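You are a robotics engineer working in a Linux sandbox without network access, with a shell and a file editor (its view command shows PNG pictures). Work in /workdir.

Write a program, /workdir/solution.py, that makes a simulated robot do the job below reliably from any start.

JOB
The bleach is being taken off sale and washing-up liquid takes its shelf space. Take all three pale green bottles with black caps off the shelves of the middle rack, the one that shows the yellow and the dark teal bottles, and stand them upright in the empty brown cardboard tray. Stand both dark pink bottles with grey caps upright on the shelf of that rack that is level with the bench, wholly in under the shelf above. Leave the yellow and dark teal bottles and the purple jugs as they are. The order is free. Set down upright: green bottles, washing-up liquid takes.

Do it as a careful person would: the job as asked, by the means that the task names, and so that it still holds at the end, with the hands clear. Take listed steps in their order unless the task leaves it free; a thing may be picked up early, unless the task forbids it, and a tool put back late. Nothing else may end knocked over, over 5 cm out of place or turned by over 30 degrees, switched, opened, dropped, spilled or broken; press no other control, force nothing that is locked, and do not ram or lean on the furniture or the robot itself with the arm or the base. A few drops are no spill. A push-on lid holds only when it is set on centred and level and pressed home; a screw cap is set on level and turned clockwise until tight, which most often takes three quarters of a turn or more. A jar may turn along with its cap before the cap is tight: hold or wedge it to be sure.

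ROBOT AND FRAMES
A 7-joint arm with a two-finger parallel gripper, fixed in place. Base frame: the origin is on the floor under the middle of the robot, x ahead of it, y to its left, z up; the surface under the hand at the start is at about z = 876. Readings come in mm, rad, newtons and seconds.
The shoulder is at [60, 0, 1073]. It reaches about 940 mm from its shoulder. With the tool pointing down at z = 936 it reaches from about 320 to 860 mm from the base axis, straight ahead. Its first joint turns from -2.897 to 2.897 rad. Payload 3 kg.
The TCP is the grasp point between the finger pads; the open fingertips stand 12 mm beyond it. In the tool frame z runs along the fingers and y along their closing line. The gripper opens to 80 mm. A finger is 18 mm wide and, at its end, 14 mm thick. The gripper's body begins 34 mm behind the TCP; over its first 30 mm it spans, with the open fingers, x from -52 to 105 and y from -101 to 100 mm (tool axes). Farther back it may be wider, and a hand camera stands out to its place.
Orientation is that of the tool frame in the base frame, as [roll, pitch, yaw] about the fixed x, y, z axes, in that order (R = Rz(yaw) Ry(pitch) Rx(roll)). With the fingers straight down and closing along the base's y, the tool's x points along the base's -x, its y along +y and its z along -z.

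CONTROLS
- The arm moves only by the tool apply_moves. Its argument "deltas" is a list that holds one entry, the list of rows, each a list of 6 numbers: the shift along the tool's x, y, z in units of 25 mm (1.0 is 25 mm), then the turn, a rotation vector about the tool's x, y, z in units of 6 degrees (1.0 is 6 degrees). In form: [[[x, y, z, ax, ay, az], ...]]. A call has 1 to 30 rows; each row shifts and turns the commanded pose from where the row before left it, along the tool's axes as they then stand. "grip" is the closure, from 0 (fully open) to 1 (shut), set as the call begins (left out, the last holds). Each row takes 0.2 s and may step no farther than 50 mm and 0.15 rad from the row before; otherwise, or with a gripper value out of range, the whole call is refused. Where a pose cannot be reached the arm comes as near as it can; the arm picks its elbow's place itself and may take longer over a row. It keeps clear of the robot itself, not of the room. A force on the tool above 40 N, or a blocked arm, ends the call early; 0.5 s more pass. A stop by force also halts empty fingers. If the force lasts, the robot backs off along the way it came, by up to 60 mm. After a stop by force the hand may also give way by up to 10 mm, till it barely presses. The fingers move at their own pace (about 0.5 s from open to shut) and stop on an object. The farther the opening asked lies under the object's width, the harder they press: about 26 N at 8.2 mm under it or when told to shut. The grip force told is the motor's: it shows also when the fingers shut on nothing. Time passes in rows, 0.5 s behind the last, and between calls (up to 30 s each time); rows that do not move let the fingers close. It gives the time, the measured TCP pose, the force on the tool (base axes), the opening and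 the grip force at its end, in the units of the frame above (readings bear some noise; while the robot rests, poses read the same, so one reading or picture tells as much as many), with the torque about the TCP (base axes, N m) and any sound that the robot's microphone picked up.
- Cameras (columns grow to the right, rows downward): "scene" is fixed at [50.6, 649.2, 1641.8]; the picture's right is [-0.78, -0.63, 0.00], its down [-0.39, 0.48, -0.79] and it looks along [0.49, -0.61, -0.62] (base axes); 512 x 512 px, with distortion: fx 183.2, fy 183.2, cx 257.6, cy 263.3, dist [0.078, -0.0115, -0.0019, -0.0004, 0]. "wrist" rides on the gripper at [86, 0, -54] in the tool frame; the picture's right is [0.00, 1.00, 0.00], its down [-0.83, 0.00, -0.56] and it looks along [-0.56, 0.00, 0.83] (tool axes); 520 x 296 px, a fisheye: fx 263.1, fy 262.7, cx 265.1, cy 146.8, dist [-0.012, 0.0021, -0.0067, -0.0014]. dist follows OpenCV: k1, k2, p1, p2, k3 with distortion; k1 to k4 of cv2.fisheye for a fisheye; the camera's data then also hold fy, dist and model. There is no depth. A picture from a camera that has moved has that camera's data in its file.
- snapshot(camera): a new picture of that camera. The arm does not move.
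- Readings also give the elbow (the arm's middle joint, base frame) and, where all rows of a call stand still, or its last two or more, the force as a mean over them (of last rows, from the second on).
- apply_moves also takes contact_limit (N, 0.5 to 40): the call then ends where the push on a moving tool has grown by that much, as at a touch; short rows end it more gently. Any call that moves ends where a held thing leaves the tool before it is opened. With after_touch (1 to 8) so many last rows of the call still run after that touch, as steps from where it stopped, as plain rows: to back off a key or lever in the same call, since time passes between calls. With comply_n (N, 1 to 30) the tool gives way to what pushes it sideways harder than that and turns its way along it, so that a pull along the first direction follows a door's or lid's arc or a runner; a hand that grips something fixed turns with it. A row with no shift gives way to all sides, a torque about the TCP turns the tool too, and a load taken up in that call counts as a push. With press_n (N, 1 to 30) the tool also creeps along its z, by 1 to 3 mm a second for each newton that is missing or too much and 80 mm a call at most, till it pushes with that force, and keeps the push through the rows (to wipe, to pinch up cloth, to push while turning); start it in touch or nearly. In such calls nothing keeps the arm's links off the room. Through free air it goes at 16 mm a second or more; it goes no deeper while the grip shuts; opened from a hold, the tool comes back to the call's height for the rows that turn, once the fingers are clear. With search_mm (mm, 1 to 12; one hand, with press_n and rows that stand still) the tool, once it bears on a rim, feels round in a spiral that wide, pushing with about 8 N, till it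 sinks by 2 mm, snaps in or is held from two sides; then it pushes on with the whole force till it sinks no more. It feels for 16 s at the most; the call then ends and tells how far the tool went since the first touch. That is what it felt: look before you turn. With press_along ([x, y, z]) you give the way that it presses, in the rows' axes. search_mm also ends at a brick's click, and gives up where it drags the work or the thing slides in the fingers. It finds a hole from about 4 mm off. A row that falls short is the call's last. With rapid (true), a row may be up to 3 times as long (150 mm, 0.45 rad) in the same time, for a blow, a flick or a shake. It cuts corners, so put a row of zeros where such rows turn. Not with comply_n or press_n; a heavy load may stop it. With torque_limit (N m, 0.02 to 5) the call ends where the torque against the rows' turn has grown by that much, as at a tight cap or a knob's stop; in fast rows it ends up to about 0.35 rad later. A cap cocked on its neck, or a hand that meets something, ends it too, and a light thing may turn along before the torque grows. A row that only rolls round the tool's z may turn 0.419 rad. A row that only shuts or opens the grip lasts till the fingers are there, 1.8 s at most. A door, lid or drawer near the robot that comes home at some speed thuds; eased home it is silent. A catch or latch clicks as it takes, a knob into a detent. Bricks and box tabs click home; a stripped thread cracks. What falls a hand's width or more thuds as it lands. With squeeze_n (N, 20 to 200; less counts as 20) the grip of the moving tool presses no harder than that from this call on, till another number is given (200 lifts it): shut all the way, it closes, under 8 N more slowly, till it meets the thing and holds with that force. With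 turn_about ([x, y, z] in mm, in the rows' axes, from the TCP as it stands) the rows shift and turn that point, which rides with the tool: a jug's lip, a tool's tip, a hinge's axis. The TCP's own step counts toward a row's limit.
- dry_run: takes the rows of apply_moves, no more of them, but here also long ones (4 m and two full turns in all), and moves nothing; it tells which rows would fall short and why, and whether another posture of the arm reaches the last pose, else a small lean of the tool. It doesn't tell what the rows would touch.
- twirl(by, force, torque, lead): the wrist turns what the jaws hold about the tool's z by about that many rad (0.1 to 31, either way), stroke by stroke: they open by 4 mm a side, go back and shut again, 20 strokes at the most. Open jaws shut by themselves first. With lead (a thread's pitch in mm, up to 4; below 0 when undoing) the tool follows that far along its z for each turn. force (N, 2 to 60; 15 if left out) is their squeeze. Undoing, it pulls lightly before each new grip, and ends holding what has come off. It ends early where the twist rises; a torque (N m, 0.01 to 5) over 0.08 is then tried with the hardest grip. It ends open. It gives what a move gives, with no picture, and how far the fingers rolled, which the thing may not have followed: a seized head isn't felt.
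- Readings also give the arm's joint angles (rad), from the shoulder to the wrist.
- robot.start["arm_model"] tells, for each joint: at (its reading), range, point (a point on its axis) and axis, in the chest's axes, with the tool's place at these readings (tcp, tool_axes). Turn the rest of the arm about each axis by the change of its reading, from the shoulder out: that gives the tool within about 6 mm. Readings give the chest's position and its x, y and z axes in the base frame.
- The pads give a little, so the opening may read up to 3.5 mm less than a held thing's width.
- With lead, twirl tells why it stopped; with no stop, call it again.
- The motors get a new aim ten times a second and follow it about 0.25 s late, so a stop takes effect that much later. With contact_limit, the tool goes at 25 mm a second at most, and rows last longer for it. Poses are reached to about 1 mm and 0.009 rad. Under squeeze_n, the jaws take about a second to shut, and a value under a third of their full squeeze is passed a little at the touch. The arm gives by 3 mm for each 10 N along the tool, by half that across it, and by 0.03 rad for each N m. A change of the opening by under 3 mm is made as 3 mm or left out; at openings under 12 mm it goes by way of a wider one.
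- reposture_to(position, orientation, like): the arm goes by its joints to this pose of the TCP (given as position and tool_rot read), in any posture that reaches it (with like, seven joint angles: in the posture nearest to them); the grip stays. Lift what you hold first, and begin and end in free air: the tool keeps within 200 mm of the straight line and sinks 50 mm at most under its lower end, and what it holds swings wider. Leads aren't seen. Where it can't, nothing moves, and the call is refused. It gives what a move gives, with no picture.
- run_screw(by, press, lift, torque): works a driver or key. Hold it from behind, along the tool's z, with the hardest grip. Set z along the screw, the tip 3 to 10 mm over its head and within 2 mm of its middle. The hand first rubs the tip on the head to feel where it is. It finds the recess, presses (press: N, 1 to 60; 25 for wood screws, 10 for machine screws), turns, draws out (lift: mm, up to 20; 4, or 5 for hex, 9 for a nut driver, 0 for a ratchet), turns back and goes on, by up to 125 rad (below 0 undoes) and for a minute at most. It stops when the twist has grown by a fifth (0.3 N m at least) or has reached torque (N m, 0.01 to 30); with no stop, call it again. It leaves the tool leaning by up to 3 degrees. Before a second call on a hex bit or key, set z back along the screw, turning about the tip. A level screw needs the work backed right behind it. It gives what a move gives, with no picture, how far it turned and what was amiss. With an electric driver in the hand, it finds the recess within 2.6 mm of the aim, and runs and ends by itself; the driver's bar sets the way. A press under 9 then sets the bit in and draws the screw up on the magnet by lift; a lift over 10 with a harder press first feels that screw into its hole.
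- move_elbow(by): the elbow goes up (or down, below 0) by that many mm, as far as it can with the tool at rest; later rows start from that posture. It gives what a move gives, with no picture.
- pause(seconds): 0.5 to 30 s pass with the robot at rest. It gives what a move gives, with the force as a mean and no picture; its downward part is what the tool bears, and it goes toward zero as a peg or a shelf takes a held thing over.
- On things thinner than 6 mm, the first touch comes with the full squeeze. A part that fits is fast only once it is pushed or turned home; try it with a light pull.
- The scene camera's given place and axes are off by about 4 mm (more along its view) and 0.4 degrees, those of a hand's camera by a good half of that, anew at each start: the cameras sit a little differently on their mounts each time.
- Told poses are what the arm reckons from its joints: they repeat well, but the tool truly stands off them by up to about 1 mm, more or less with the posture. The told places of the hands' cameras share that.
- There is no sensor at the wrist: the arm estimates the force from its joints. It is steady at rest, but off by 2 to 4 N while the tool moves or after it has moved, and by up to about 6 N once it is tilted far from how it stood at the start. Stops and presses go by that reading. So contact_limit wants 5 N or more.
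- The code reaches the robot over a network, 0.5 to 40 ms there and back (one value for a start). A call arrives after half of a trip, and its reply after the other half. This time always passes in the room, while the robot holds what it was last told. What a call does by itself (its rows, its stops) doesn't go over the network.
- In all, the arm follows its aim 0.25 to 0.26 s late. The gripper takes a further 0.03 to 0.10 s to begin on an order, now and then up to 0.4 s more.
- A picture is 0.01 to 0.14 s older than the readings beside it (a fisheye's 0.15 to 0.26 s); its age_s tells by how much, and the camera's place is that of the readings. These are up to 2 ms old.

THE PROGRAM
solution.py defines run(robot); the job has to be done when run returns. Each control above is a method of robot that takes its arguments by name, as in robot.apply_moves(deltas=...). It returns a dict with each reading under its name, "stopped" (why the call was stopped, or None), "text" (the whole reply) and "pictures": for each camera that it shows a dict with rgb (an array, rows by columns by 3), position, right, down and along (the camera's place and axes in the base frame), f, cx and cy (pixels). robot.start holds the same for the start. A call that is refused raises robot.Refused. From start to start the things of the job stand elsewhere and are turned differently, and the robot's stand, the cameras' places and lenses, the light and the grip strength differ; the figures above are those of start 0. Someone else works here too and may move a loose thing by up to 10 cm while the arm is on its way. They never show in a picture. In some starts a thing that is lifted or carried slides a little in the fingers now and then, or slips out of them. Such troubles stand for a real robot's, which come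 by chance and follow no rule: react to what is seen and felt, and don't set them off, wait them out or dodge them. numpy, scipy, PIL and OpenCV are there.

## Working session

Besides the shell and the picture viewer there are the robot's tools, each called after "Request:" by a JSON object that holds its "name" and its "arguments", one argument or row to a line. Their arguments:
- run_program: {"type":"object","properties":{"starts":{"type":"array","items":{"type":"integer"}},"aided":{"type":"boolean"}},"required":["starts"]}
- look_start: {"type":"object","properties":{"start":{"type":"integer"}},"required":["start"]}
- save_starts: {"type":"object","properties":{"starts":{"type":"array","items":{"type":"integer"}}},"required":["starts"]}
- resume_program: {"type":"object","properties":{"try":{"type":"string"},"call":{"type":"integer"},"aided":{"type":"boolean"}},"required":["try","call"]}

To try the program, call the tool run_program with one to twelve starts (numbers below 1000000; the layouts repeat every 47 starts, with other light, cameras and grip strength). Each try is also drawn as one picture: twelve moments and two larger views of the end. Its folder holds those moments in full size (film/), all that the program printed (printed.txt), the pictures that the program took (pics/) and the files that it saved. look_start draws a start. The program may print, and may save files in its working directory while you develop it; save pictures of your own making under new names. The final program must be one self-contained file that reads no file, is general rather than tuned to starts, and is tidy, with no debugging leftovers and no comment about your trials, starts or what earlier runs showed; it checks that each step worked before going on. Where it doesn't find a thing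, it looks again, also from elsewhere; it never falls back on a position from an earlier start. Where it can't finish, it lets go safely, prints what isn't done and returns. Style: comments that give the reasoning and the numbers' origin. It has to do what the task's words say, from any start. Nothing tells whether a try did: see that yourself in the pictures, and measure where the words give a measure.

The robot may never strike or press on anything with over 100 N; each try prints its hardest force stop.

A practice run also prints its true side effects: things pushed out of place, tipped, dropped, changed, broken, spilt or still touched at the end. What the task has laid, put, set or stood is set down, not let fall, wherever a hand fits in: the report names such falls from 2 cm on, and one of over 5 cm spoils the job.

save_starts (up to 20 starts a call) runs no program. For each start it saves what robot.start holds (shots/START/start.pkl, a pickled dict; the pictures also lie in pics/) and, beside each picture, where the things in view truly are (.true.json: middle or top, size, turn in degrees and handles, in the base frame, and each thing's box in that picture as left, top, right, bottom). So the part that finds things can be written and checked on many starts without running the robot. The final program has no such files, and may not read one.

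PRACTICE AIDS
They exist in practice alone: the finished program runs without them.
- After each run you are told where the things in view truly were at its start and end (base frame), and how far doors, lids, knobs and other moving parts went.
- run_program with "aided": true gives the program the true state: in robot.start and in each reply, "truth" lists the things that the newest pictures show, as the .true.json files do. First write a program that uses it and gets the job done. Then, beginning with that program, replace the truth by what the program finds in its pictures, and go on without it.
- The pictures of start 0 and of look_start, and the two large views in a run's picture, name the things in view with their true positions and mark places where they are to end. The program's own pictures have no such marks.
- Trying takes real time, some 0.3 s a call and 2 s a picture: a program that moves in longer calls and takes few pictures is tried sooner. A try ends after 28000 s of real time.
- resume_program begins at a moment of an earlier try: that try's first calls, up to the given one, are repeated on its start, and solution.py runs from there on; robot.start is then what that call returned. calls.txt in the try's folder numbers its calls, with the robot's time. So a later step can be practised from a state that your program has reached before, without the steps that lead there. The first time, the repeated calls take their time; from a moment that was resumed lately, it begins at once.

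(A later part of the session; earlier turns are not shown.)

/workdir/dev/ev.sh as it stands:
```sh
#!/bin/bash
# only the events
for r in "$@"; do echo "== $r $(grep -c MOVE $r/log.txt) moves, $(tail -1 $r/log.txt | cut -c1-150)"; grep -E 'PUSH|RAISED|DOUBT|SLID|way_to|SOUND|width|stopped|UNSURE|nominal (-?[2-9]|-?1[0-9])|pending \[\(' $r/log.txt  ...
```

```bash
cd /workdir && dev/ev.sh runs/027_start{25,26,29,31,32,33,34,35}; cut -c1-230 runs/027_start59/log.txt
```

```text
== runs/027_start25 5 moves,  603.4 PRINT Done: all five bottles are seen in their places.
 190.7 RAISED follow Strayed the arm cannot keep to its path at [-98.  24.] 1312.8 F [-2.4 -1.9 -5.7]
 190.7 way_to 1 [-150.  -42.] cpu 0.9
== runs/027_start26 5 moves,  463.6 PRINT Done: all five bottles are seen in their places.
== runs/027_start29 5 moves,  650.7 PRINT Done: all five bottles are seen in their places.
  86.5 RAISED follow Strayed the arm cannot keep to its path at [-130.  385.] 1178.4 F [-1.3 -3.3 -0.8]
 327.0 RAISED follow Strayed the arm cannot keep to its path at [-213.  172.] 1302.3 F [ 2.  -3.7 -6.5]
 327.0 way_to 1 [-299.  191.] cpu 1.2
== runs/027_start31 5 moves,  566.1 PRINT Done: all five bottles are seen in their places.
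== runs/027_start32 5 moves,  612.9 PRINT Done: all five bottles are seen in their places.
== runs/027_start33 6 moves,  698.7 PRINT Done: all five bottles are seen in their places.
 519.0 RAISED follow Strayed the arm cannot keep to its path at [ -70. -367.] 1111.7 F [-1.1  1.  -0.4]
== runs/027_start34 6 moves,  692.1 PRINT Done: all five bottles are seen in their places.
 152.9 stopped stopped in row 10: the held thing left the tool; the commanded pose is now the measured one F [0.9 0.5 1. ] z 1100.0
 152.9    width 0.0 F [0.9 0.5 1. ] at [131.  -1.] 1100.0
 152.9    SLID [  2. -22. -26.] tilt 0 w 0.0 at [131.  -1.] 1100.0
 152.9 RAISED follow Slipped a bottle slipped out of the fingers at [131.  -1.] 1100.0 F [0.9 0.5 1. ]
 155.3 DOUBT wrist 29  tcp [131.  -1.] 1100.1 about [131.  -1.] now [('green', [150.0, -17.0], 'err 2.2')]
 533.2    put green [-102.  102.] tcp above nominal 2.3 
== runs/027_start35 5 moves,  618.0 PRINT Done: all five bottles are seen in their places.
 239.2    put green [-265.  154.] tcp above nominal 2.3 
 322.3 RAISED follow Strayed the arm cannot keep to its path at [ -79. -420.] 1292.0 F [-0.8 -5.1 -5.1]
 322.3 way_to 1 [-269.  -63.] cpu 0.5
 593.8 RAISED follow Strayed the arm cannot keep to its path at [-179.  239.] 1489.4 F [-0.7 -1.  -0.8]
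  39.3 stock 8 pics up to 8 cpu 3.2 robot [-566. -220.] yaw -0.3 goods 0 cards [(-477, -367, 1250), (315, 421, 1250)] clutter [(-362.0, -580.0, 320), (-77.0, -230.0, 60)]  
  81.9 stock 15 pics up to 15 cpu 14.7 robot [-566. -218.] yaw -0.2 goods 13 cards [(-477, -367, 1250), (315, 433, 1250), (-365, -263, 1613), (159, 273, 1613)] clutter [(-362.0, -580.0, 320), (-77.0, -230.0, 50)]  
  81.9      pink [-287. -458.] err 1.4; pink [-309.  326.] err 1.1; green [281. -61.] err 1.8; green [ 228. -255.] err 1.9; green [154.  70.]U err 1.4; tray [-178.    5.] err 0.4;
  98.1 MOVE green [281. -61.] 876.0 -> [-71.  21.] up [-0.98, -0.0, -0.17] len 149 63 cpu 9.8
 167.5    put green [-71.  21.] tcp above nominal 0.9 
 172.0 MOVE green [ 228. -255.] 876.0 -> [-124.   98.] up [-1.0, -0.0, -0.07] len 178 222 cpu 20.1
 322.4 RAISED follow Strayed the arm cannot keep to its path at [ 269. -111.] 1093.1 F [-2.1 -0.1 -5.9]
 322.4 way_to 1 [-124.   98.] cpu 3.5
 331.2 RAISED follow Strayed the arm cannot keep to its path at [280. -92.] 1088.8 F [-0.9 -0.6 -6. ]
 331.2 way_to 1 [-124.   98.] cpu 1.6
 337.9 RAISED follow Strayed the arm cannot keep to its path at [285. -82.] 1087.3 F [-0.8 -0.7 -7.3]
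 337.9 way_to 1 [-124.   98.] cpu 2.3
 345.1 RAISED follow Strayed the arm cannot keep to its path at [286. -81.] 1088.0 F [-0.6 -1.6 -5.3]
 345.1 way_to 1 [-124.   98.] cpu 8.2
 358.3 RAISED follow Strayed the arm cannot keep to its path at [286. -80.] 1087.0 F [-0.4 -0.7 -5.8]
 358.3 way_to 1 [-124.   98.] cpu 5.4
 368.8 RAISED follow Strayed the arm cannot keep to its path at [287. -80.] 1086.8 F [-0.9 -1.4 -6.8]
 368.8 way_to 1 [-124.   98.] cpu 1.3
 375.0 RAISED follow Strayed the arm cannot keep to its path at [286. -79.] 1088.0 F [-1.7 -0.2 -7. ]
 375.0 way_to 1 [-124.   98.] cpu 1.5
 381.5 RAISED follow Strayed the arm cannot keep to its path at [286. -79.] 1087.9 F [-1.7 -0.6 -6.5]
 381.5 RAISED carry Trouble no way was left for the bottle in the hand at [286. -79.] 1087.9 F [-1.7 -0.6 -6.5]
 384.0    put green [288. -80.] tcp above nominal -0.6 
 387.3 PRINT Looking again: no way was left for the bottle in the hand.
 457.6 stock 4 pics up to 47 cpu 1.9 robot [-569. -219.] yaw -0.3 goods 0 cards [(-465, -367, 1250), (203, 257, 1250)] clutter [(-82.0, -230.0, 60)] MISSING ['green']
 499.9 stock 11 pics up to 54 cpu 12.4 robot [-567. -217.] yaw -0.1 goods 13 cards [(-465, -367, 1250), (319, 433, 1250), (-349, -263, 1613), (163, 269, 1613)] clutter [(-82.0, -230.0, 50)]  
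 499.9      pink [-288. -457.] err 1.5; pink [-308.  326.] err 1.0; green [-70.  24.] err 2.3; green [288. -82.] err 0.7; green [154.  70.]U err 1.3; tray [-179.    5.] err 1.2;
 513.8 MOVE green [288. -82.] 876.0 -> [-153.  -34.] up [-1.0, -0.0, -0.07] len 249 108 cpu 3.8
 595.3 RAISED follow Strayed the arm cannot keep to its path at [296. -56.] 1097.2 F [-0.7 -0.6 -1.3]
 596.5 MOVE green [288. -82.] 876.0 -> [-125.   98.] up [-1.0, -0.0, -0.07] len 16 102 cpu 3.4
 610.8 RAISED follow Strayed the arm cannot keep to its path at [294. -55.] 1098.2 F [-0.7 -1.6 -0.2]
 611.9 MOVE green [288. -82.] 876.0 -> [-125.   98.] up [-1.0, -0.0, -0.07] len 18 99 cpu 4.5
 627.5 RAISED follow Strayed the arm cannot keep to its path at [295. -54.] 1097.8 F [-2.  -1.  -2.5]
 628.6 MOVE green [288. -82.] 876.0 -> [-125.   98.] up [-1.0, -0.0, -0.07] len 18 98 cpu 2.7
 642.0 RAISED follow Strayed the arm cannot keep to its path at [295. -54.] 1097.6 F [-2.3 -0.4 -0.9]
 643.1 MOVE green [288. -82.] 876.0 -> [-125.   98.] up [-1.0, -0.0, -0.07] len 18 98 cpu 3.5
 657.6 RAISED follow Strayed the arm cannot keep to its path at [295. -54.] 1097.7 F [-0.7 -0.3 -0.2]
 658.7 MOVE green [288. -82.] 876.0 -> [-125.   98.] up [-1.0, -0.0, -0.07] len 18 98 cpu 2.2
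 669.2 RAISED follow Strayed the arm cannot keep to its path at [296. -54.] 1095.2 F [-2.6 -1.7  0. ]
 670.4 MOVE green [288. -82.] 876.0 -> [-125.   98.] up [-1.0, -0.0, -0.07] len 23 100 cpu 2.2
 686.8 RAISED follow Strayed the arm cannot keep to its path at [294. -55.] 1097.9 F [-1.9 -0.5 -1.7]
 687.9 MOVE green [288. -82.] 876.0 -> [-125.   98.] up [-1.0, -0.0, -0.07] len 18 101 cpu 5.2
 703.6 RAISED follow Strayed the arm cannot keep to its path at [296. -54.] 1097.5 F [-3.6 -1.7 -1.8]
 704.8 MOVE green [288. -82.] 876.0 -> [-125.   98.] up [-1.0, -0.0, -0.07] len 20 100 cpu 2.6
 716.0 RAISED follow Strayed the arm cannot keep to its path at [298. -54.] 1093.9 F [-1.8 -0.3 -1.2]
 717.1 MOVE green [288. -82.] 876.0 -> [-125.   98.] up [-1.0, -0.0, -0.07] len 27 101 cpu 4.4
 740.2 RAISED follow Strayed the arm cannot keep to its path at [294. -57.] 1097.6 F [-1.8 -1.7 -2.1]
 741.4 MOVE green [288. -82.] 876.0 -> [-125.   98.] up [-1.0, -0.0, -0.07] len 15 101 cpu 2.7
 750.5 RAISED follow Strayed the arm cannot keep to its path at [296. -52.] 1095.5 F [-2.1 -1.1 -1.3]
 751.6 MOVE green [288. -82.] 876.0 -> [-125.   98.] up [-1.0, -0.0, -0.07] len 28 101 cpu 5.3
 776.2 RAISED follow Strayed the arm cannot keep to its path at [294. -56.] 1097.0 F [-1.7 -0.5 -2.5]
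 777.3 MOVE green [288. -82.] 876.0 -> [-125.   98.] up [-1.0, -0.0, -0.07] len 18 101 cpu 3.8
 789.6 RAISED follow Strayed the arm cannot keep to its path at [295. -54.] 1097.0 F [-1.9 -2.1 -0.2]
 790.8 MOVE green [288. -82.] 876.0 -> [-125.   98.] up [-1.0, -0.0, -0.07] len 19 99 cpu 4.2
 805.9 RAISED follow Strayed the arm cannot keep to its path at [295. -54.] 1097.5 F [-3.4 -2.2 -1.9]
 807.0 MOVE green [288. -82.] 876.0 -> [-153.  -34.] up [-1.0, -0.0, -0.07] len 20 206 cpu 9.2
 826.7 RAISED follow Strayed the arm cannot keep to its path at [298. -53.] 1094.5 F [-2.1 -1.9 -1.2]
 893.8 stock 4 pics up to 81 cpu 1.8 robot [-569. -217.] yaw -0.1 goods 0 cards [(-461, -367, 1250), (203, 257, 1250)] clutter [(-362.0, -585.0, 320), (-82.0, -220.0, 60)] MISSING ['green']
 935.8 stock 11 pics up to 88 cpu 10.8 robot [-568. -215.] yaw -0.0 goods 12 cards [(-461, -367, 1250), (319, 437, 1250), (-349, -263, 1613), (167, 269, 1613)] clutter [(-362.0, -585.0, 320), (-82.0, -225.0, 50)]  
 935.8      pink [-288. -456.] err 1.1; pink [-308.  328.] err 0.9; green [-70.  25.] err 2.1; green [288. -81.] err 0.6; green [154.  71.]U err 1.9; tray [-179.    6.] err 1.0;
 948.0 MOVE green [288. -81.] 876.0 -> [-126.  100.] up [-1.0, -0.0, -0.07] len 237 102 cpu 9.3
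1031.2 RAISED follow Strayed the arm cannot keep to its path at [293. -56.] 1098.4 F [-1.8 -1.6 -0.4]
1032.3 MOVE green [288. -81.] 876.0 -> [-126.  100.] up [-1.0, -0.0, -0.07] len 17 101 cpu 5.2
1054.2 RAISED follow Strayed the arm cannot keep to its path at [287. -61.] 1098.2 F [-1.  -1.1 -1.8]
1055.3 MOVE green [288. -81.] 876.0 -> [-126.  100.] up [-1.0, -0.0, -0.07] len 14 100 cpu 6.7
1069.9 RAISED follow Strayed the arm cannot keep to its path at [294. -50.] 1104.7 F [-1.7 -0.6  0.7]
1071.1 MOVE green [288. -81.] 876.0 -> [-126.  100.] up [-1.0, -0.0, -0.07] len 17 100 cpu 2.7
1083.5 RAISED follow Strayed the arm cannot keep to its path at [292. -54.] 1103.9 F [-0.8 -1.  -0.1]
1084.7 MOVE green [288. -81.] 876.0 -> [-126.  100.] up [-1.0, -0.0, -0.07] len 15 102 cpu 5.7
1097.7 RAISED follow Strayed the arm cannot keep to its path at [297. -47.] 1105.0 F [-1.6  0.5 -0.7]
1098.8 MOVE green [288. -81.] 876.0 -> [-152.  -33.] up [-1.0, -0.0, -0.07] len 22 109 cpu 4.9
1118.5 RAISED follow Strayed the arm cannot keep to its path at [293. -56.] 1098.4 F [-1.3 -1.5 -0.4]
1119.7 MOVE green [288. -81.] 876.0 -> [-126.  100.] up [-1.0, -0.0, -0.07] len 18 98 cpu 4.5
1135.0 RAISED follow Strayed the arm cannot keep to its path at [293. -55.] 1099.1 F [-2.  -0.7 -0.7]
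1136.2 MOVE green [288. -81.] 876.0 -> [-206.   45.] up [-1.0, -0.0, -0.07] len 19 274 cpu 9.4
1160.3 RAISED follow Strayed the arm cannot keep to its path at [291. -56.] 1099.5 F [-0.5 -0.6 -1.9]
1161.4 MOVE green [288. -81.] 876.0 -> [-126.  100.] up [-1.0, -0.0, -0.07] len 16 102 cpu 4.0
1171.1 RAISED follow Strayed the arm cannot keep to its path at [294. -53.] 1096.8 F [ 0.1 -1.2 -0.4]
1172.2 MOVE green [288. -81.] 876.0 -> [-126.  100.] up [-1.0, -0.0, -0.07] len 26 101 cpu 7.2
1205.7 RAISED follow Strayed the arm cannot keep to its path at [291. -58.] 1098.4 F [-1.6 -1.6 -0.2]
1206.8 MOVE green [288. -81.] 876.0 -> [-126.  100.] up [-1.0, -0.0, -0.07] len 15 101 cpu 7.5
1224.2 RAISED follow Strayed the arm cannot keep to its path at [294. -53.] 1099.2 F [-1.3 -2.2 -0.6]
1225.3 MOVE green [288. -81.] 876.0 -> [-126.  100.] up [-1.0, -0.0, -0.07] len 21 100 cpu 7.9
1247.2 RAISED follow Strayed the arm cannot keep to its path at [292. -56.] 1098.7 F [-2.4 -1.6 -1.7]
1248.4 MOVE green [288. -81.] 876.0 -> [-126.  100.] up [-1.0, -0.0, -0.07] len 16 101 cpu 6.3
1260.4 RAISED follow Strayed the arm cannot keep to its path at [294. -53.] 1096.6 F [-0.9 -0.9 -0.9]
1261.6 MOVE green [288. -81.] 876.0 -> [-126.  100.] up [-0.98, -0.0, -0.17] len 31 104 cpu 7.9
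1291.1 RAISED follow Strayed the arm cannot keep to its path at [297. -55.] 1098.7 F [-1.5 -1.  -0.1]
1292.2 MOVE green [288. -81.] 876.0 -> [-126.  100.] up [-1.0, -0.0, -0.07] len 16 102 cpu 5.3
1305.8 RAISED follow Strayed the arm cannot keep to its path at [294. -54.] 1097.3 F [-0.6 -0.5 -1.4]
1379.6 stock 4 pics up to 118 cpu 1.9 robot [-569. -218.] yaw -0.2 goods 0 cards [(-465, -367, 1250), (203, 257, 1250)] clutter [(-82.0, -230.0, 60)] MISSING ['green']
1420.0 stock 11 pics up to 125 cpu 11.1 robot [-567. -217.] yaw -0.1 goods 12 cards [(-465, -367, 1250), (319, 433, 1250), (-353, -263, 1613), (167, 269, 1613)] clutter [(-77.0, -230.0, 50)]  
1420.0      pink [-287. -457.] err 1.2; pink [-308.  326.] err 0.9; green [-69.  25.] err 2.7; green [289. -82.] err 1.4; green [153.  69.]U err 0.7; tray [-179.    5.] err 1.4;
1432.5 MOVE green [289. -82.] 876.0 -> [-126.   99.] up [-1.0, -0.0, -0.07] len 244 101 cpu 4.6
1506.9 RAISED follow Strayed the arm cannot keep to its path at [294. -56.] 1097.7 F [-0.7 -0.3 -0.5]
1508.0 MOVE green [289. -82.] 876.0 -> [-126.   99.] up [-1.0, -0.0, -0.07] len 16 101 cpu 3.8
1522.0 RAISED follow Strayed the arm cannot keep to its path at [294. -53.] 1098.5 F [-1.2 -2.2 -1.9]
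1523.1 MOVE green [289. -82.] 876.0 -> [-126.   99.] up [-1.0, -0.0, -0.07] len 18 101 cpu 2.7
1534.5 RAISED follow Strayed the arm cannot keep to its path at [297. -52.] 1097.0 F [-0.8 -2.9 -2.1]
1535.7 MOVE green [289. -82.] 876.0 -> [-232.  -89.] up [-1.0, -0.0, -0.07] len 26 220 cpu 15.2
1566.0 RAISED follow Strayed the arm cannot keep to its path at [297. -54.] 1096.4 F [ 0.2 -1.8 -0.6]
1567.1 MOVE green [289. -82.] 876.0 -> [-126.   99.] up [-1.0, -0.0, -0.07] len 21 100 cpu 2.6
1583.4 RAISED follow Strayed the arm cannot keep to its path at [294. -55.] 1097.9 F [-1.1 -1.3 -1.3]
1584.6 MOVE green [289. -82.] 876.0 -> [-126.   99.] up [-1.0, -0.0, -0.07] len 17 100 cpu 3.6
1593.9 RAISED follow Strayed the arm cannot keep to its path at [296. -51.] 1094.4 F [-1.9 -2.4 -0.9]
1595.0 MOVE green [289. -82.] 876.0 -> [-126.   99.] up [-1.0, -0.0, -0.07] len 27 100 cpu 3.0
1621.6 RAISED follow Strayed the arm cannot keep to its path at [293. -56.] 1097.8 F [-1.  -1.4 -0.8]
1622.7 MOVE green [289. -82.] 876.0 -> [-126.   99.] up [-1.0, -0.0, -0.07] len 20 98 cpu 2.4
1642.7 RAISED follow Strayed the arm cannot keep to its path at [294. -55.] 1099.1 F [-0.6 -2.4 -0.3]
1643.8 MOVE green [153.  69.] 1250.0 -> [-285.  -12.] up [-1.0, 0.0, -0.07] len 304 98 cpu 21.5
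1767.9 RAISED follow Strayed the arm cannot keep to its path at [-86.  21.] 1462.8 F [ 1.9 -1.5 -6.5]
1767.9 way_to 1 [-285.  -12.] cpu 0.3
1789.7    put green [-285.  -12.] tcp above nominal 0.1 
1794.4 MOVE green [289. -82.] 876.0 -> [-152.  -34.] up [-1.0, -0.0, -0.07] len 264 329 cpu 17.3
1896.0 RAISED follow Strayed the arm cannot keep to its path at [293. -56.] 1097.7 F [ 0.2 -2.2 -1.7]
1897.1 MOVE green [289. -82.] 876.0 -> [-232.  -89.] up [-1.0, -0.0, -0.07] len 18 220 cpu 10.7
1918.8 RAISED follow Strayed the arm cannot keep to its path at [294. -54.] 1097.8 F [ 0.1 -2.  -1.3]
1919.9 MOVE green [289. -82.] 876.0 -> [-152.  -34.] up [-1.0, -0.0, -0.07] len 18 335 cpu 15.2
1945.6 RAISED follow Strayed the arm cannot keep to its path at [296. -52.] 1098.1 F [-1.4 -1.3 -2.4]
1946.8 MOVE green [289. -82.] 876.0 -> [-152.  -34.] up [-1.0, -0.0, -0.07] len 19 255 cpu 14.8
1972.4 RAISED follow Strayed the arm cannot keep to its path at [296. -53.] 1096.7 F [-0.6 -3.2 -2.5]
1973.5 MOVE green [289. -82.] 876.0 -> [-232.  -89.] up [-0.96, -0.0, -0.28] len 49 160 cpu 25.1
2016.9 RAISED follow Strayed the arm cannot keep to its path at [301. -51.] 1094.7 F [-0.7 -2.4 -1.6]
2018.0 MOVE green [289. -82.] 876.0 -> [-152.  -34.] up [-1.0, -0.0, -0.07] len 20 319 cpu 13.7
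2045.0 RAISED follow Strayed the arm cannot keep to its path at [293. -56.] 1098.3 F [-1.3 -1.6 -1.8]
2114.3 stock 4 pics up to 176 cpu 1.3 robot [-568. -219.] yaw -0.2 goods 0 cards [(-461, -367, 1250), (203, 257, 1250)] clutter [(-362.0, -580.0, 320), (-82.0, -230.0, 60)]  
2154.2 stock 11 pics up to 183 cpu 9.8 robot [-567. -217.] yaw -0.1 goods 13 cards [(-461, -367, 1250), (319, 437, 1250), (-349, -263, 1613), (167, 269, 1613)] clutter [(-82.0, -230.0, 50)]  
2154.2      pink [-288. -457.] err 1.1; pink [-309.  326.] err 1.5; green [-70.  25.] err 2.3; green [288. -82.] err 0.6; green [-290.   -8.] err 2.1; tray [-180.    3.] err 3.2;
2165.1 MOVE green [288. -82.] 876.0 -> [-128.   97.] up [-1.0, -0.0, -0.07] len 251 306 cpu 10.0
2244.4 RAISED follow Strayed the arm cannot keep to its path at [298. -54.] 1097.4 F [ 0.  -2.4 -0.5]
2245.5 MOVE green [288. -82.] 876.0 -> [-232.  -91.] up [-1.0, -0.0, -0.07] len 20 213 cpu 7.9
2269.6 RAISED follow Strayed the arm cannot keep to its path at [292. -56.] 1098.9 F [-1.  -1.8 -2.4]
2270.7 MOVE green [288. -82.] 876.0 -> [-232.  -91.] up [-1.0, -0.0, -0.07] len 16 366 cpu 16.5
2297.5 RAISED follow Strayed the arm cannot keep to its path at [294. -54.] 1099.9 F [-0.4 -2.4 -1.4]
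2298.7 MOVE pink [-309.  326.] 876.0 -> [  85. -300.] up [-1.0, 0.0, -0.07] len 238 101 cpu 7.8
2434.1    put pink [  85. -301.] tcp above nominal 0.0 
2438.6 MOVE green [288. -82.] 876.0 -> [-207.   41.] up [-1.0, -0.0, -0.07] len 292 257 cpu 17.4
2547.3 RAISED follow Strayed the arm cannot keep to its path at [299.  23.] 1048.4 F [-1.2 -2.2 -2.7]
2548.5 MOVE green [288. -82.] 876.0 -> [-153.  -35.] up [-1.0, -0.0, -0.07] len 36 297 cpu 13.7
2573.9 RAISED follow Strayed the arm cannot keep to its path at [302.  22.] 1039.7 F [ 0.8 -2.9  0.3]
2575.0 MOVE green [288. -82.] 876.0 -> [-153.  -35.] up [-1.0, -0.0, -0.07] len 36 314 cpu 15.4
2601.0 RAISED follow Strayed the arm cannot keep to its path at [304.  24.] 1037.5 F [ 3.3 -2.7 -2. ]
2602.1 MOVE green [288. -82.] 876.0 -> [-207.   41.] up [-1.0, -0.0, -0.07] len 35 235 cpu 9.8
2625.5 RAISED follow Strayed the arm cannot keep to its path at [306.  23.] 1036.3 F [-0.3 -1.1 -2.6]
2626.6 MOVE green [288. -82.] 876.0 -> [-153.  -35.] up [-1.0, -0.0, -0.07] len 35 226 cpu 10.8
2649.1 RAISED follow Strayed the arm cannot keep to its path at [305.  23.] 1035.2 F [ 1.1 -2.5 -3.1]
2650.2 MOVE green [288. -82.] 876.0 -> [-207.   41.] up [-1.0, -0.0, -0.07] len 34 237 cpu 16.4
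2677.3 RAISED follow Strayed the arm cannot keep to its path at [305.  23.] 1032.5 F [ 0.9 -2.1 -2.2]
2678.4 MOVE green [288. -82.] 876.0 -> [-232.  -91.] up [-1.0, -0.0, -0.07] len 36 148 cpu 8.0
2698.2 RAISED follow Strayed the arm cannot keep to its path at [304.  24.] 1031.6 F [ 1.  -2.1 -2.3]
2699.3 MOVE green [288. -82.] 876.0 -> [-128.   97.] up [-1.0, -0.0, -0.07] len 35 252 cpu 10.8
2722.0 RAISED follow Strayed the arm cannot keep to its path at [304.  24.] 1033.2 F [ 1.5 -1.  -2.1]
2723.1 MOVE green [288. -82.] 876.0 -> [-207.   41.] up [-1.0, -0.0, -0.07] len 36 253 cpu 9.4
2746.2 RAISED follow Strayed the arm cannot keep to its path at [304.  24.] 1034.9 F [ 1.5 -1.9 -2.3]
2747.4 MOVE green [288. -82.] 876.0 -> [-128.   97.] up [-1.0, -0.0, -0.07] len 35 255 cpu 10.1
2768.0 RAISED follow Strayed the arm cannot keep to its path at [304.  23.] 1032.6 F [ 0.8 -0.8 -2.1]
2769.2 MOVE green [288. -82.] 876.0 -> [-207.   41.] up [-1.0, -0.0, -0.07] len 36 252 cpu 9.0
2791.2 RAISED follow Strayed the arm cannot keep to its path at [304.  24.] 1033.3 F [ 0.9 -3.7 -1.1]
2863.1 stock 4 pics up to 246 cpu 1.8 robot [-568. -218.] yaw -0.2 goods 0 cards [(-465, -367, 1250), (203, 257, 1250)] clutter [(-352.0, -585.0, 320), (-82.0, -230.0, 60)]  
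2903.7 stock 11 pics up to 253 cpu 11.2 robot [-567. -216.] yaw -0.1 goods 13 cards [(-465, -367, 1250), (319, 433, 1250), (-353, -263, 1613), (167, 269, 1613)] clutter [(-352.0, -585.0, 320), (-77.0, -230.0, 50)]  
2903.7      pink [  82. -304.] err 2.2; pink [-288. -457.] err 1.3; green [-70.  25.] err 2.5; green [289. -82.] err 1.7; green [-289.   -8.] err 1.6; tray [-179.    3.] err 3.5;
2916.1 MOVE green [289. -82.] 876.0 -> [-152.  -35.] up [-1.0, -0.0, -0.07] len 231 217 cpu 12.2
3005.6 RAISED follow Strayed the arm cannot keep to its path at [294. -57.] 1098.2 F [ 0.  -2.6 -1.6]
3006.7 MOVE green [289. -82.] 876.0 -> [-128.   98.] up [-1.0, -0.0, -0.07] len 17 247 cpu 11.4
3026.3 RAISED follow Strayed the arm cannot keep to its path at [295. -54.] 1097.5 F [-1.7 -2.5 -2.8]
3027.5 MOVE green [289. -82.] 876.0 -> [-152.  -35.] up [-1.0, -0.0, -0.07] len 19 353 cpu 9.0
3045.4 RAISED follow Strayed the arm cannot keep to its path at [297. -54.] 1096.3 F [-1.8 -2.  -2.7]
3046.5 MOVE green [289. -82.] 876.0 -> [-128.   98.] up [-1.0, -0.0, -0.07] len 22 251 cpu 7.5
3067.6 RAISED follow Strayed the arm cannot keep to its path at [294. -55.] 1097.9 F [-0.5 -2.4 -2.8]
3068.7 MOVE green [289. -82.] 876.0 -> [-128.   98.] up [-1.0, -0.0, -0.07] len 18 213 cpu 7.3
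3087.1 RAISED follow Strayed the arm cannot keep to its path at [294. -55.] 1098.2 F [-2.  -2.1 -3. ]
3088.3 MOVE green [289. -82.] 876.0 -> [-128.   98.] up [-1.0, -0.0, -0.07] len 16 257 cpu 11.4
3105.3 RAISED follow Strayed the arm cannot keep to its path at [297. -53.] 1095.6 F [-0.2 -1.2 -2.1]
3106.5 MOVE green [289. -82.] 876.0 -> [-206.   41.] up [-1.0, -0.0, -0.07] len 28 248 cpu 10.6
3136.1 RAISED follow Strayed the arm cannot keep to its path at [295. -56.] 1097.9 F [-1.3 -2.3 -1.7]
3137.2 MOVE green [289. -82.] 876.0 -> [-128.   98.] up [-0.96, 0.0, -0.28] len 180 141 cpu 18.1
3242.2    width 27.5 F [ 3.1 -6.   1.6] at [280. -55.] 1089.2
3242.2    SLID [ -3.  -4. -13.] tilt 3 w 27.5 at [280. -55.] 1089.2
3246.2 stopped stopped in row 16: the held thing left the tool; the commanded pose is now the measured one F [ 0.7 -2.  -3.4] z 1090.3
3246.2    width 0.0 F [ 0.7 -2.  -3.4] at [257.  -5.] 1090.3
3246.2    SLID [ 2.  2. -8.] tilt 39 w 0.0 at [257.  -5.] 1090.3
3246.2 RAISED follow Slipped a bottle slipped out of the fingers at [257.  -5.] 1090.3 F [ 0.7 -2.  -3.4]
3248.6 DOUBT wrist 279  tcp [257.  -5.] 1090.2 about [257.  -5.] now []
3248.6 PRINT Looking again: a bottle slipped out of the fingers.
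3274.1 stopped stopped in row 29: the force on the tool passed its limit at 53 N (the readings are from after the stop); the commanded pose is now the measured one F [-1.2 -3.1 -2. ] z 928.5
3274.1 RAISED follow Stopped the arm was stopped (stopped in row 29: the force on the tool passed its limit at 53 N (the readings are from after the stop); the commanded pose is now the measured one) at [158.  31.] 928.5 F [-1.2 -
3274.1 PRINT Looking again: the arm was stopped (stopped in row 29: the force on the tool passed its limit at 53 N (the readings are from after the stop); the commanded pose is now the measured one).
3321.4 stock 4 pics up to 283 cpu 2.0 robot [-569. -218.] yaw -0.2 goods 0 cards [(-461, -367, 1250), (203, 257, 1250)] clutter [(-347.0, -580.0, 320), (-82.0, -230.0, 60)] MISSING ['green']
3366.1 stock 11 pics up to 290 cpu 11.5 robot [-567. -216.] yaw -0.1 goods 14 cards [(-465, -367, 1250), (319, 433, 1250), (-349, -263, 1613), (167, 269, 1613)] clutter [(-347.0, -575.0, 320), (-77.0, -230.0, 50)] MISSING ['green'
3366.1      pink [  82. -304.] err 2.2; pink [-288. -457.] err 1.0; green [-70.  25.] err 2.5; green [-289.   -8.] err 1.2; tray [-180.    5.] err 2.2;
3402.2 stock 15 pics up to 294 cpu 6.9 robot [-568. -216.] yaw -0.1 goods 0 cards [(-477, -367, 1250), (319, 433, 1250), (-349, -263, 1613), (167, 269, 1613)] clutter [(-347.0, -575.0, 320), (-82.0, -230.0, 50)] MISSING ['green']
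3455.1 stock 22 pics up to 301 cpu 22.4 robot [-567. -217.] yaw -0.1 goods 14 cards [(-477, -367, 1250), (319, 433, 1250), (-373, -263, 1613), (167, 269, 1613)] clutter [(-347.0, -580.0, 320), (-77.0, -230.0, 50)] MISSING ['green'
3455.1      pink [  84. -303.] err 1.0; pink [-287. -458.] err 1.1; green [-69.  25.] err 3.7; green [-289.   -9.] err 1.5; tray [-180.    5.] err 1.6;
3510.4 stock 26 pics up to 305 cpu 12.4 robot [-567. -218.] yaw -0.2 goods 0 cards [(-477, -367, 1250), (319, 433, 1250), (-373, -263, 1613), (167, 269, 1613)] clutter [(-77.0, -230.0, 50)] MISSING ['green']
3561.9 stock 33 pics up to 312 cpu 36.3 robot [-566. -217.] yaw -0.1 goods 14 cards [(-477, -367, 1250), (319, 429, 1250), (-373, -263, 1613), (159, 269, 1613)] clutter [(-77.0, -230.0, 50)] MISSING ['green']
3561.9      pink [  84. -303.] err 1.4; pink [-287. -457.] err 1.0; green [-69.  24.] err 2.3; green [-288.   -9.] err 1.3; tray [-179.    5.] err 1.4;
3593.3 MOVE pink [-287. -457.] 876.0 -> [85. 50.] up [-0.93, 0.0, -0.37] len 142 86 cpu 3.8
3660.7    put pink [85. 49.] tcp above nominal 0.3 
3665.2 no move; pending [] cpu 0.0
3704.2 stock 4 pics up to 331 cpu 2.0 robot [-569. -218.] yaw -0.2 goods 0 cards [(-465, -367, 1250), (203, 257, 1250)] clutter [(-82.0, -230.0, 60)] MISSING ['green']
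3744.8 stock 11 pics up to 338 cpu 11.2 robot [-567. -216.] yaw -0.1 goods 14 cards [(-465, -367, 1250), (319, 433, 1250), (-349, -263, 1613), (163, 269, 1613)] clutter [(-77.0, -230.0, 50)] MISSING ['green']
3744.8      pink [83. 47.] err 2.3; pink [  82. -303.] err 2.2; green [-71.  25.] err 1.4; green [-289.   -8.] err 1.7; tray [-180.    3.] err 4.0;
3780.4 stock 15 pics up to 342 cpu 7.1 robot [-567. -217.] yaw -0.1 goods 0 cards [(-477, -367, 1250), (319, 433, 1250), (-349, -263, 1613), (163, 269, 1613)] clutter [(-82.0, -230.0, 50)] MISSING ['green']
3828.4 stock 22 pics up to 349 cpu 22.6 robot [-567. -217.] yaw -0.2 goods 14 cards [(-477, -367, 1250), (315, 433, 1250), (-373, -263, 1613), (163, 269, 1613)] clutter [(-77.0, -230.0, 50)] MISSING ['green']
3828.4      pink [83. 46.] err 2.5; pink [  83. -303.] err 1.6; green [-71.  23.] err 1.5; green [-289.   -9.] err 1.0; tray [-179.    5.] err 0.9;
3886.6 stock 26 pics up to 353 cpu 11.6 robot [-567. -218.] yaw -0.2 goods 0 cards [(-477, -367, 1250), (319, 433, 1250), (-373, -263, 1613), (163, 269, 1613)] clutter [(-77.0, -230.0, 50)] MISSING ['green']
3936.7 stock 33 pics up to 360 cpu 33.2 robot [-567. -217.] yaw -0.1 goods 14 cards [(-477, -367, 1250), (315, 433, 1250), (-373, -263, 1613), (159, 269, 1613)] clutter [(-77.0, -230.0, 50)] MISSING ['green']
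3936.7      pink [83. 47.] err 2.4; pink [  83. -303.] err 1.6; green [-71.  23.] err 1.1; green [-289.   -9.] err 1.5; tray [-179.    5.] err 1.2;
3968.1 no move; pending [] cpu 0.0
3968.1 PRINT Not done: a green bottle was not found.
```

```bash
cd /workdir && awk '($1>300 && $1<385) || ($1>585 && $1<630)' runs/027_start59/trace.txt | awk '{printf "%6.1f  q %5.2f %5.2f %5.2f %5.2f %5.2f %5.2f %5.2f  p %6.1f %6.1f %6.1f  w %4.1f\n",$1,$2,$3,$4,$5,$6,$7,$8,$9,$10,$11,$15}'; head -c 600 runs/027_start59/calls.txt; grep -n -E ' (59[0-9]|60[0-9]|61[0-2])\.[0-9] ' runs/027_start59/calls.txt | cut -c1-260
```

```text
 301.2  q  0.29  1.30  0.24  0.37 -1.68  2.02  1.72  p  805.9   25.5 1096.1  w 29.2
 306.2  q  0.32  1.24  0.21  0.47 -1.63  2.00  1.75  p  808.1   51.3 1102.9  w 29.2
 307.4  q  0.32  1.26  0.20  0.43 -1.64  2.00  1.73  p  808.9   51.6 1102.0  w 29.2
 308.9  q  0.32  1.24  0.21  0.46 -1.63  2.00  1.74  p  809.4   51.6 1102.4  w 29.2
 311.1  q  0.10  1.35  1.10  0.55 -2.50  2.18  1.68  p  809.2   51.4 1102.2  w 29.2
 312.6  q  0.07  1.33  1.09  0.63 -2.48  2.20  1.71  p  810.0   56.4 1100.1  w 29.2
 315.2  q  0.01  1.29  1.10  0.77 -2.45  2.15  1.75  p  821.0   70.6 1097.8  w 29.2
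 316.0  q  0.01  1.29  1.10  0.77 -2.45  2.15  1.75  p  821.4   70.4 1096.2  w 29.2
 318.5  q -0.02  1.26  1.10  0.86 -2.44  2.11  1.76  p  829.5   87.4 1095.7  w 29.2
 319.3  q -0.02  1.26  1.10  0.86 -2.44  2.11  1.76  p  829.6   87.4 1095.6  w 29.2
 321.6  q -0.04  1.24  1.10  0.92 -2.43  2.07  1.78  p  835.0  103.2 1093.1  w 29.2
 322.4  q -0.03  1.25  1.10  0.91 -2.43  2.06  1.78  p  835.8  104.0 1093.1  w 29.2
 328.5  q -0.04  1.23  1.10  0.96 -2.43  2.00  1.78  p  844.7  121.2 1088.7  w 29.2
 329.3  q -0.02  1.22  1.05  0.93 -2.39  1.99  1.79  p  845.2  120.9 1088.6  w 29.2
 330.5  q -0.03  1.22  1.06  0.95 -2.39  1.98  1.80  p  846.4  123.9 1088.8  w 29.2
 331.2  q -0.03  1.22  1.06  0.95 -2.39  1.98  1.80  p  846.4  123.7 1088.8  w 29.2
 334.7  q -0.01  1.22  1.05  0.94 -2.39  1.94  1.79  p  850.9  133.3 1086.6  w 29.2
 335.5  q -0.00  1.21  1.03  0.94 -2.37  1.94  1.80  p  850.8  134.0 1086.4  w 29.2
 337.0  q -0.01  1.21  1.03  0.94 -2.37  1.93  1.80  p  852.8  133.0 1087.4  w 29.2
 337.9  q -0.01  1.21  1.03  0.94 -2.37  1.93  1.80  p  852.3  133.6 1087.3  w 29.2
 341.7  q  0.01  1.22  1.02  0.93 -2.37  1.92  1.80  p  854.3  138.2 1086.0  w 29.2
 342.5  q  0.01  1.22  1.02  0.92 -2.37  1.91  1.79  p  855.1  138.4 1085.6  w 29.2
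 344.3  q -0.01  1.20  1.02  0.96 -2.37  1.92  1.81  p  852.6  134.5 1088.2  w 29.2
 345.1  q -0.00  1.20  1.02  0.94 -2.37  1.92  1.80  p  852.8  133.9 1088.0  w 29.2
 354.9  q  0.01  1.22  1.01  0.92 -2.37  1.91  1.80  p  854.5  139.4 1085.3  w 29.2
 355.7  q  0.01  1.22  1.01  0.92 -2.37  1.91  1.80  p  854.8  139.1 1085.7  w 29.2
 357.5  q -0.01  1.20  1.01  0.95 -2.36  1.92  1.81  p  852.8  134.7 1087.0  w 29.2
 358.3  q -0.01  1.20  1.01  0.95 -2.36  1.92  1.81  p  852.8  134.9 1087.0  w 29.2
 365.4  q  0.01  1.21  1.01  0.92 -2.36  1.90  1.80  p  855.6  140.3 1085.5  w 29.2
 366.2  q  0.01  1.21  1.01  0.92 -2.36  1.90  1.80  p  855.6  140.2 1085.7  w 29.2
 368.0  q -0.00  1.20  1.00  0.95 -2.35  1.92  1.80  p  853.0  135.7 1086.8  w 29.2
 368.8  q -0.01  1.20  1.01  0.95 -2.35  1.91  1.81  p  853.4  135.3 1086.8  w 29.2
 371.7  q  0.01  1.21  1.00  0.93 -2.35  1.90  1.80  p  855.3  140.4 1084.8  w 29.2
 372.5  q  0.02  1.21  1.00  0.92 -2.35  1.90  1.80  p  855.5  140.6 1084.1  w 29.2
 374.2  q  0.01  1.20  1.00  0.94 -2.34  1.92  1.81  p  853.0  135.6 1088.3  w 29.2
 375.0  q  0.01  1.20  1.00  0.94 -2.34  1.92  1.81  p  853.0  135.8 1088.0  w 29.2
 378.2  q  0.03  1.21  0.99  0.90 -2.35  1.90  1.80  p  856.3  140.1 1084.8  w 29.2
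 379.0  q  0.03  1.21  0.99  0.90 -2.35  1.90  1.80  p  856.2  140.4 1085.1  w 29.2
 380.7  q  0.00  1.19  0.99  0.94 -2.33  1.91  1.81  p  852.8  135.7 1088.3  w 29.2
 381.5  q  0.01  1.19  0.99  0.94 -2.33  1.91  1.81  p  852.8  135.9 1087.9  w 29.2
 384.0  q  0.01  1.21  0.98  0.93 -2.33  1.90  1.83  p  854.4  135.3 1073.4  w 29.2
 586.7  q  0.02  1.16  0.89  1.00 -2.47  1.81  1.03  p  869.8  164.9 1102.3  w 62.2
 587.7  q  0.01  1.18  0.93  1.01 -2.51  1.82  1.01  p  870.0  164.1 1102.3  w 62.2
 590.0  q  0.00  1.16  0.92  1.03 -2.44  1.82  1.23  p  865.9  161.1 1097.0  w 62.2
 590.8  q -0.02  1.19  0.98  1.03 -2.50  1.84  1.21  p  865.9  161.3 1097.1  w 62.2
 592.4  q -0.02  1.16  0.96  1.04 -2.44  1.84  1.33  p  863.5  159.3 1097.3  w 62.2
 593.2  q -0.04  1.19  1.01  1.05 -2.50  1.85  1.31  p  863.6  159.3 1097.2  w 62.2
 594.4  q -0.03  1.17  0.98  1.05 -2.46  1.84  1.35  p  863.0  159.9 1096.3  w 62.2
 595.3  q -0.04  1.19  1.02  1.05 -2.50  1.86  1.33  p  862.9  159.1 1097.2  w 62.2
 596.5  q -0.04  1.19  1.02  1.05 -2.50  1.86  1.33  p  862.8  159.3 1096.3  w 62.2
 600.8  q -0.04  1.19  1.02  1.05 -2.50  1.86  1.33  p  862.8  159.3 1096.4  w 62.2
 601.9  q -0.03  1.17  0.98  1.05 -2.46  1.84  1.35  p  862.8  159.3 1096.4  w 62.2
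 603.0  q -0.03  1.17  0.98  1.05 -2.46  1.84  1.35  p  862.8  159.3 1096.4  w 62.2
 603.9  q -0.01  1.15  0.94  1.05 -2.42  1.83  1.36  p  863.3  158.1 1096.7  w 62.2
 605.2  q  0.00  1.15  0.92  1.04 -2.43  1.82  1.34  p  864.1  162.9 1092.9  w 62.2
 606.0  q -0.02  1.18  0.98  1.04 -2.49  1.84  1.32  p  864.9  162.2 1093.0  w 62.2
 608.0  q -0.01  1.15  0.94  1.05 -2.44  1.84  1.46  p  861.3  160.5 1098.4  w 62.2
 608.8  q -0.04  1.19  1.01  1.05 -2.50  1.86  1.45  p  861.9  161.1 1097.4  w 62.2
 609.9  q -0.02  1.15  0.95  1.05 -2.44  1.85  1.49  p  860.9  160.7 1098.7  w 62.2
 610.8  q -0.03  1.18  0.99  1.06 -2.49  1.86  1.48  p  861.0  160.6 1098.2  w 62.2
 611.9  q -0.03  1.18  0.99  1.06 -2.49  1.86  1.48  p  861.2  160.9 1097.8  w 62.2
 617.3  q -0.03  1.18  0.99  1.06 -2.49  1.86  1.48  p  861.2  160.9 1097.9  w 62.2
 618.4  q -0.03  1.18  0.99  1.06 -2.49  1.86  1.48  p  861.2  160.9 1097.8  w 62.2
 619.4  q -0.03  1.18  0.99  1.06 -2.49  1.86  1.48  p  861.2  160.8 1097.9  w 62.2
 621.7  q  0.01  1.15  0.90  1.03 -2.42  1.83  1.39  p  863.1  162.0 1094.5  w 62.2
 622.5  q -0.01  1.17  0.95  1.03 -2.47  1.85  1.38  p  863.2  161.9 1095.0  w 62.2
 624.1  q  0.01  1.15  0.91  1.03 -2.43  1.83  1.41  p  863.7  162.5 1096.0  w 62.2
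 625.0  q -0.02  1.18  0.98  1.05 -2.50  1.85  1.39  p  863.2  162.2 1096.1  w 62.2
 626.5  q -0.01  1.16  0.95  1.04 -2.44  1.84  1.48  p  862.2  160.6 1098.5  w 62.2
 627.5  q -0.03  1.18  1.00  1.05 -2.49  1.86  1.46  p  861.9  161.1 1097.8  w 62.2
 628.6  q -0.03  1.18  0.99  1.05 -2.49  1.86  1.46  p  861.8  160.3 1098.7  w 62.2
1 0.9 s apply_moves
2 2.1 s apply_moves
3 6.6 s apply_moves
4 7.7 s pause
5 7.7 s snapshot
6 8.8 s apply_moves
7 11.7 s apply_moves
8 12.7 s pause
9 12.7 s snapshot
10 13.9 s apply_moves
11 16.8 s apply_moves
12 17.8 s pause
13 17.8 s snapshot
14 18.9 s apply_moves
15 21.8 s apply_moves
16 22.8 s pause
17 22.9 s snapshot
18 24.0 s apply_moves
19 27.3 s apply_moves
20 28.3 s pause
21 28.4 s snapshot
22 29.5 s apply_moves
23 32.8 s apply_moves
24 33.8 s pause
25 33.9 s snapshot
26 35.0 s apply_moves
27 38.3 s apply_moves
28 39.3 s pause
29 39.3 s snapshot
30 46.1 s apply_moves
31 49.2 s apply_mo328:328 590.0 s apply_moves
329:329 590.8 s reposture_to
330:330 592.4 s apply_moves
331:331 593.2 s reposture_to
332:332 594.4 s apply_moves
333:333 595.3 s reposture_to
334:334 596.5 s apply_moves
335:335 600.8 s apply_moves
336:336 601.9 s apply_moves
337:337 603.0 s pause
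338:338 603.0 s snapshot
339:339 603.9 s reposture_to
340:340 605.2 s apply_moves
341:341 606.0 s reposture_to
342:342 608.0 s apply_moves
343:343 608.8 s reposture_to
344:344 609.9 s apply_moves
345:345 610.8 s reposture_to
346:346 611.9 s apply_moves
```

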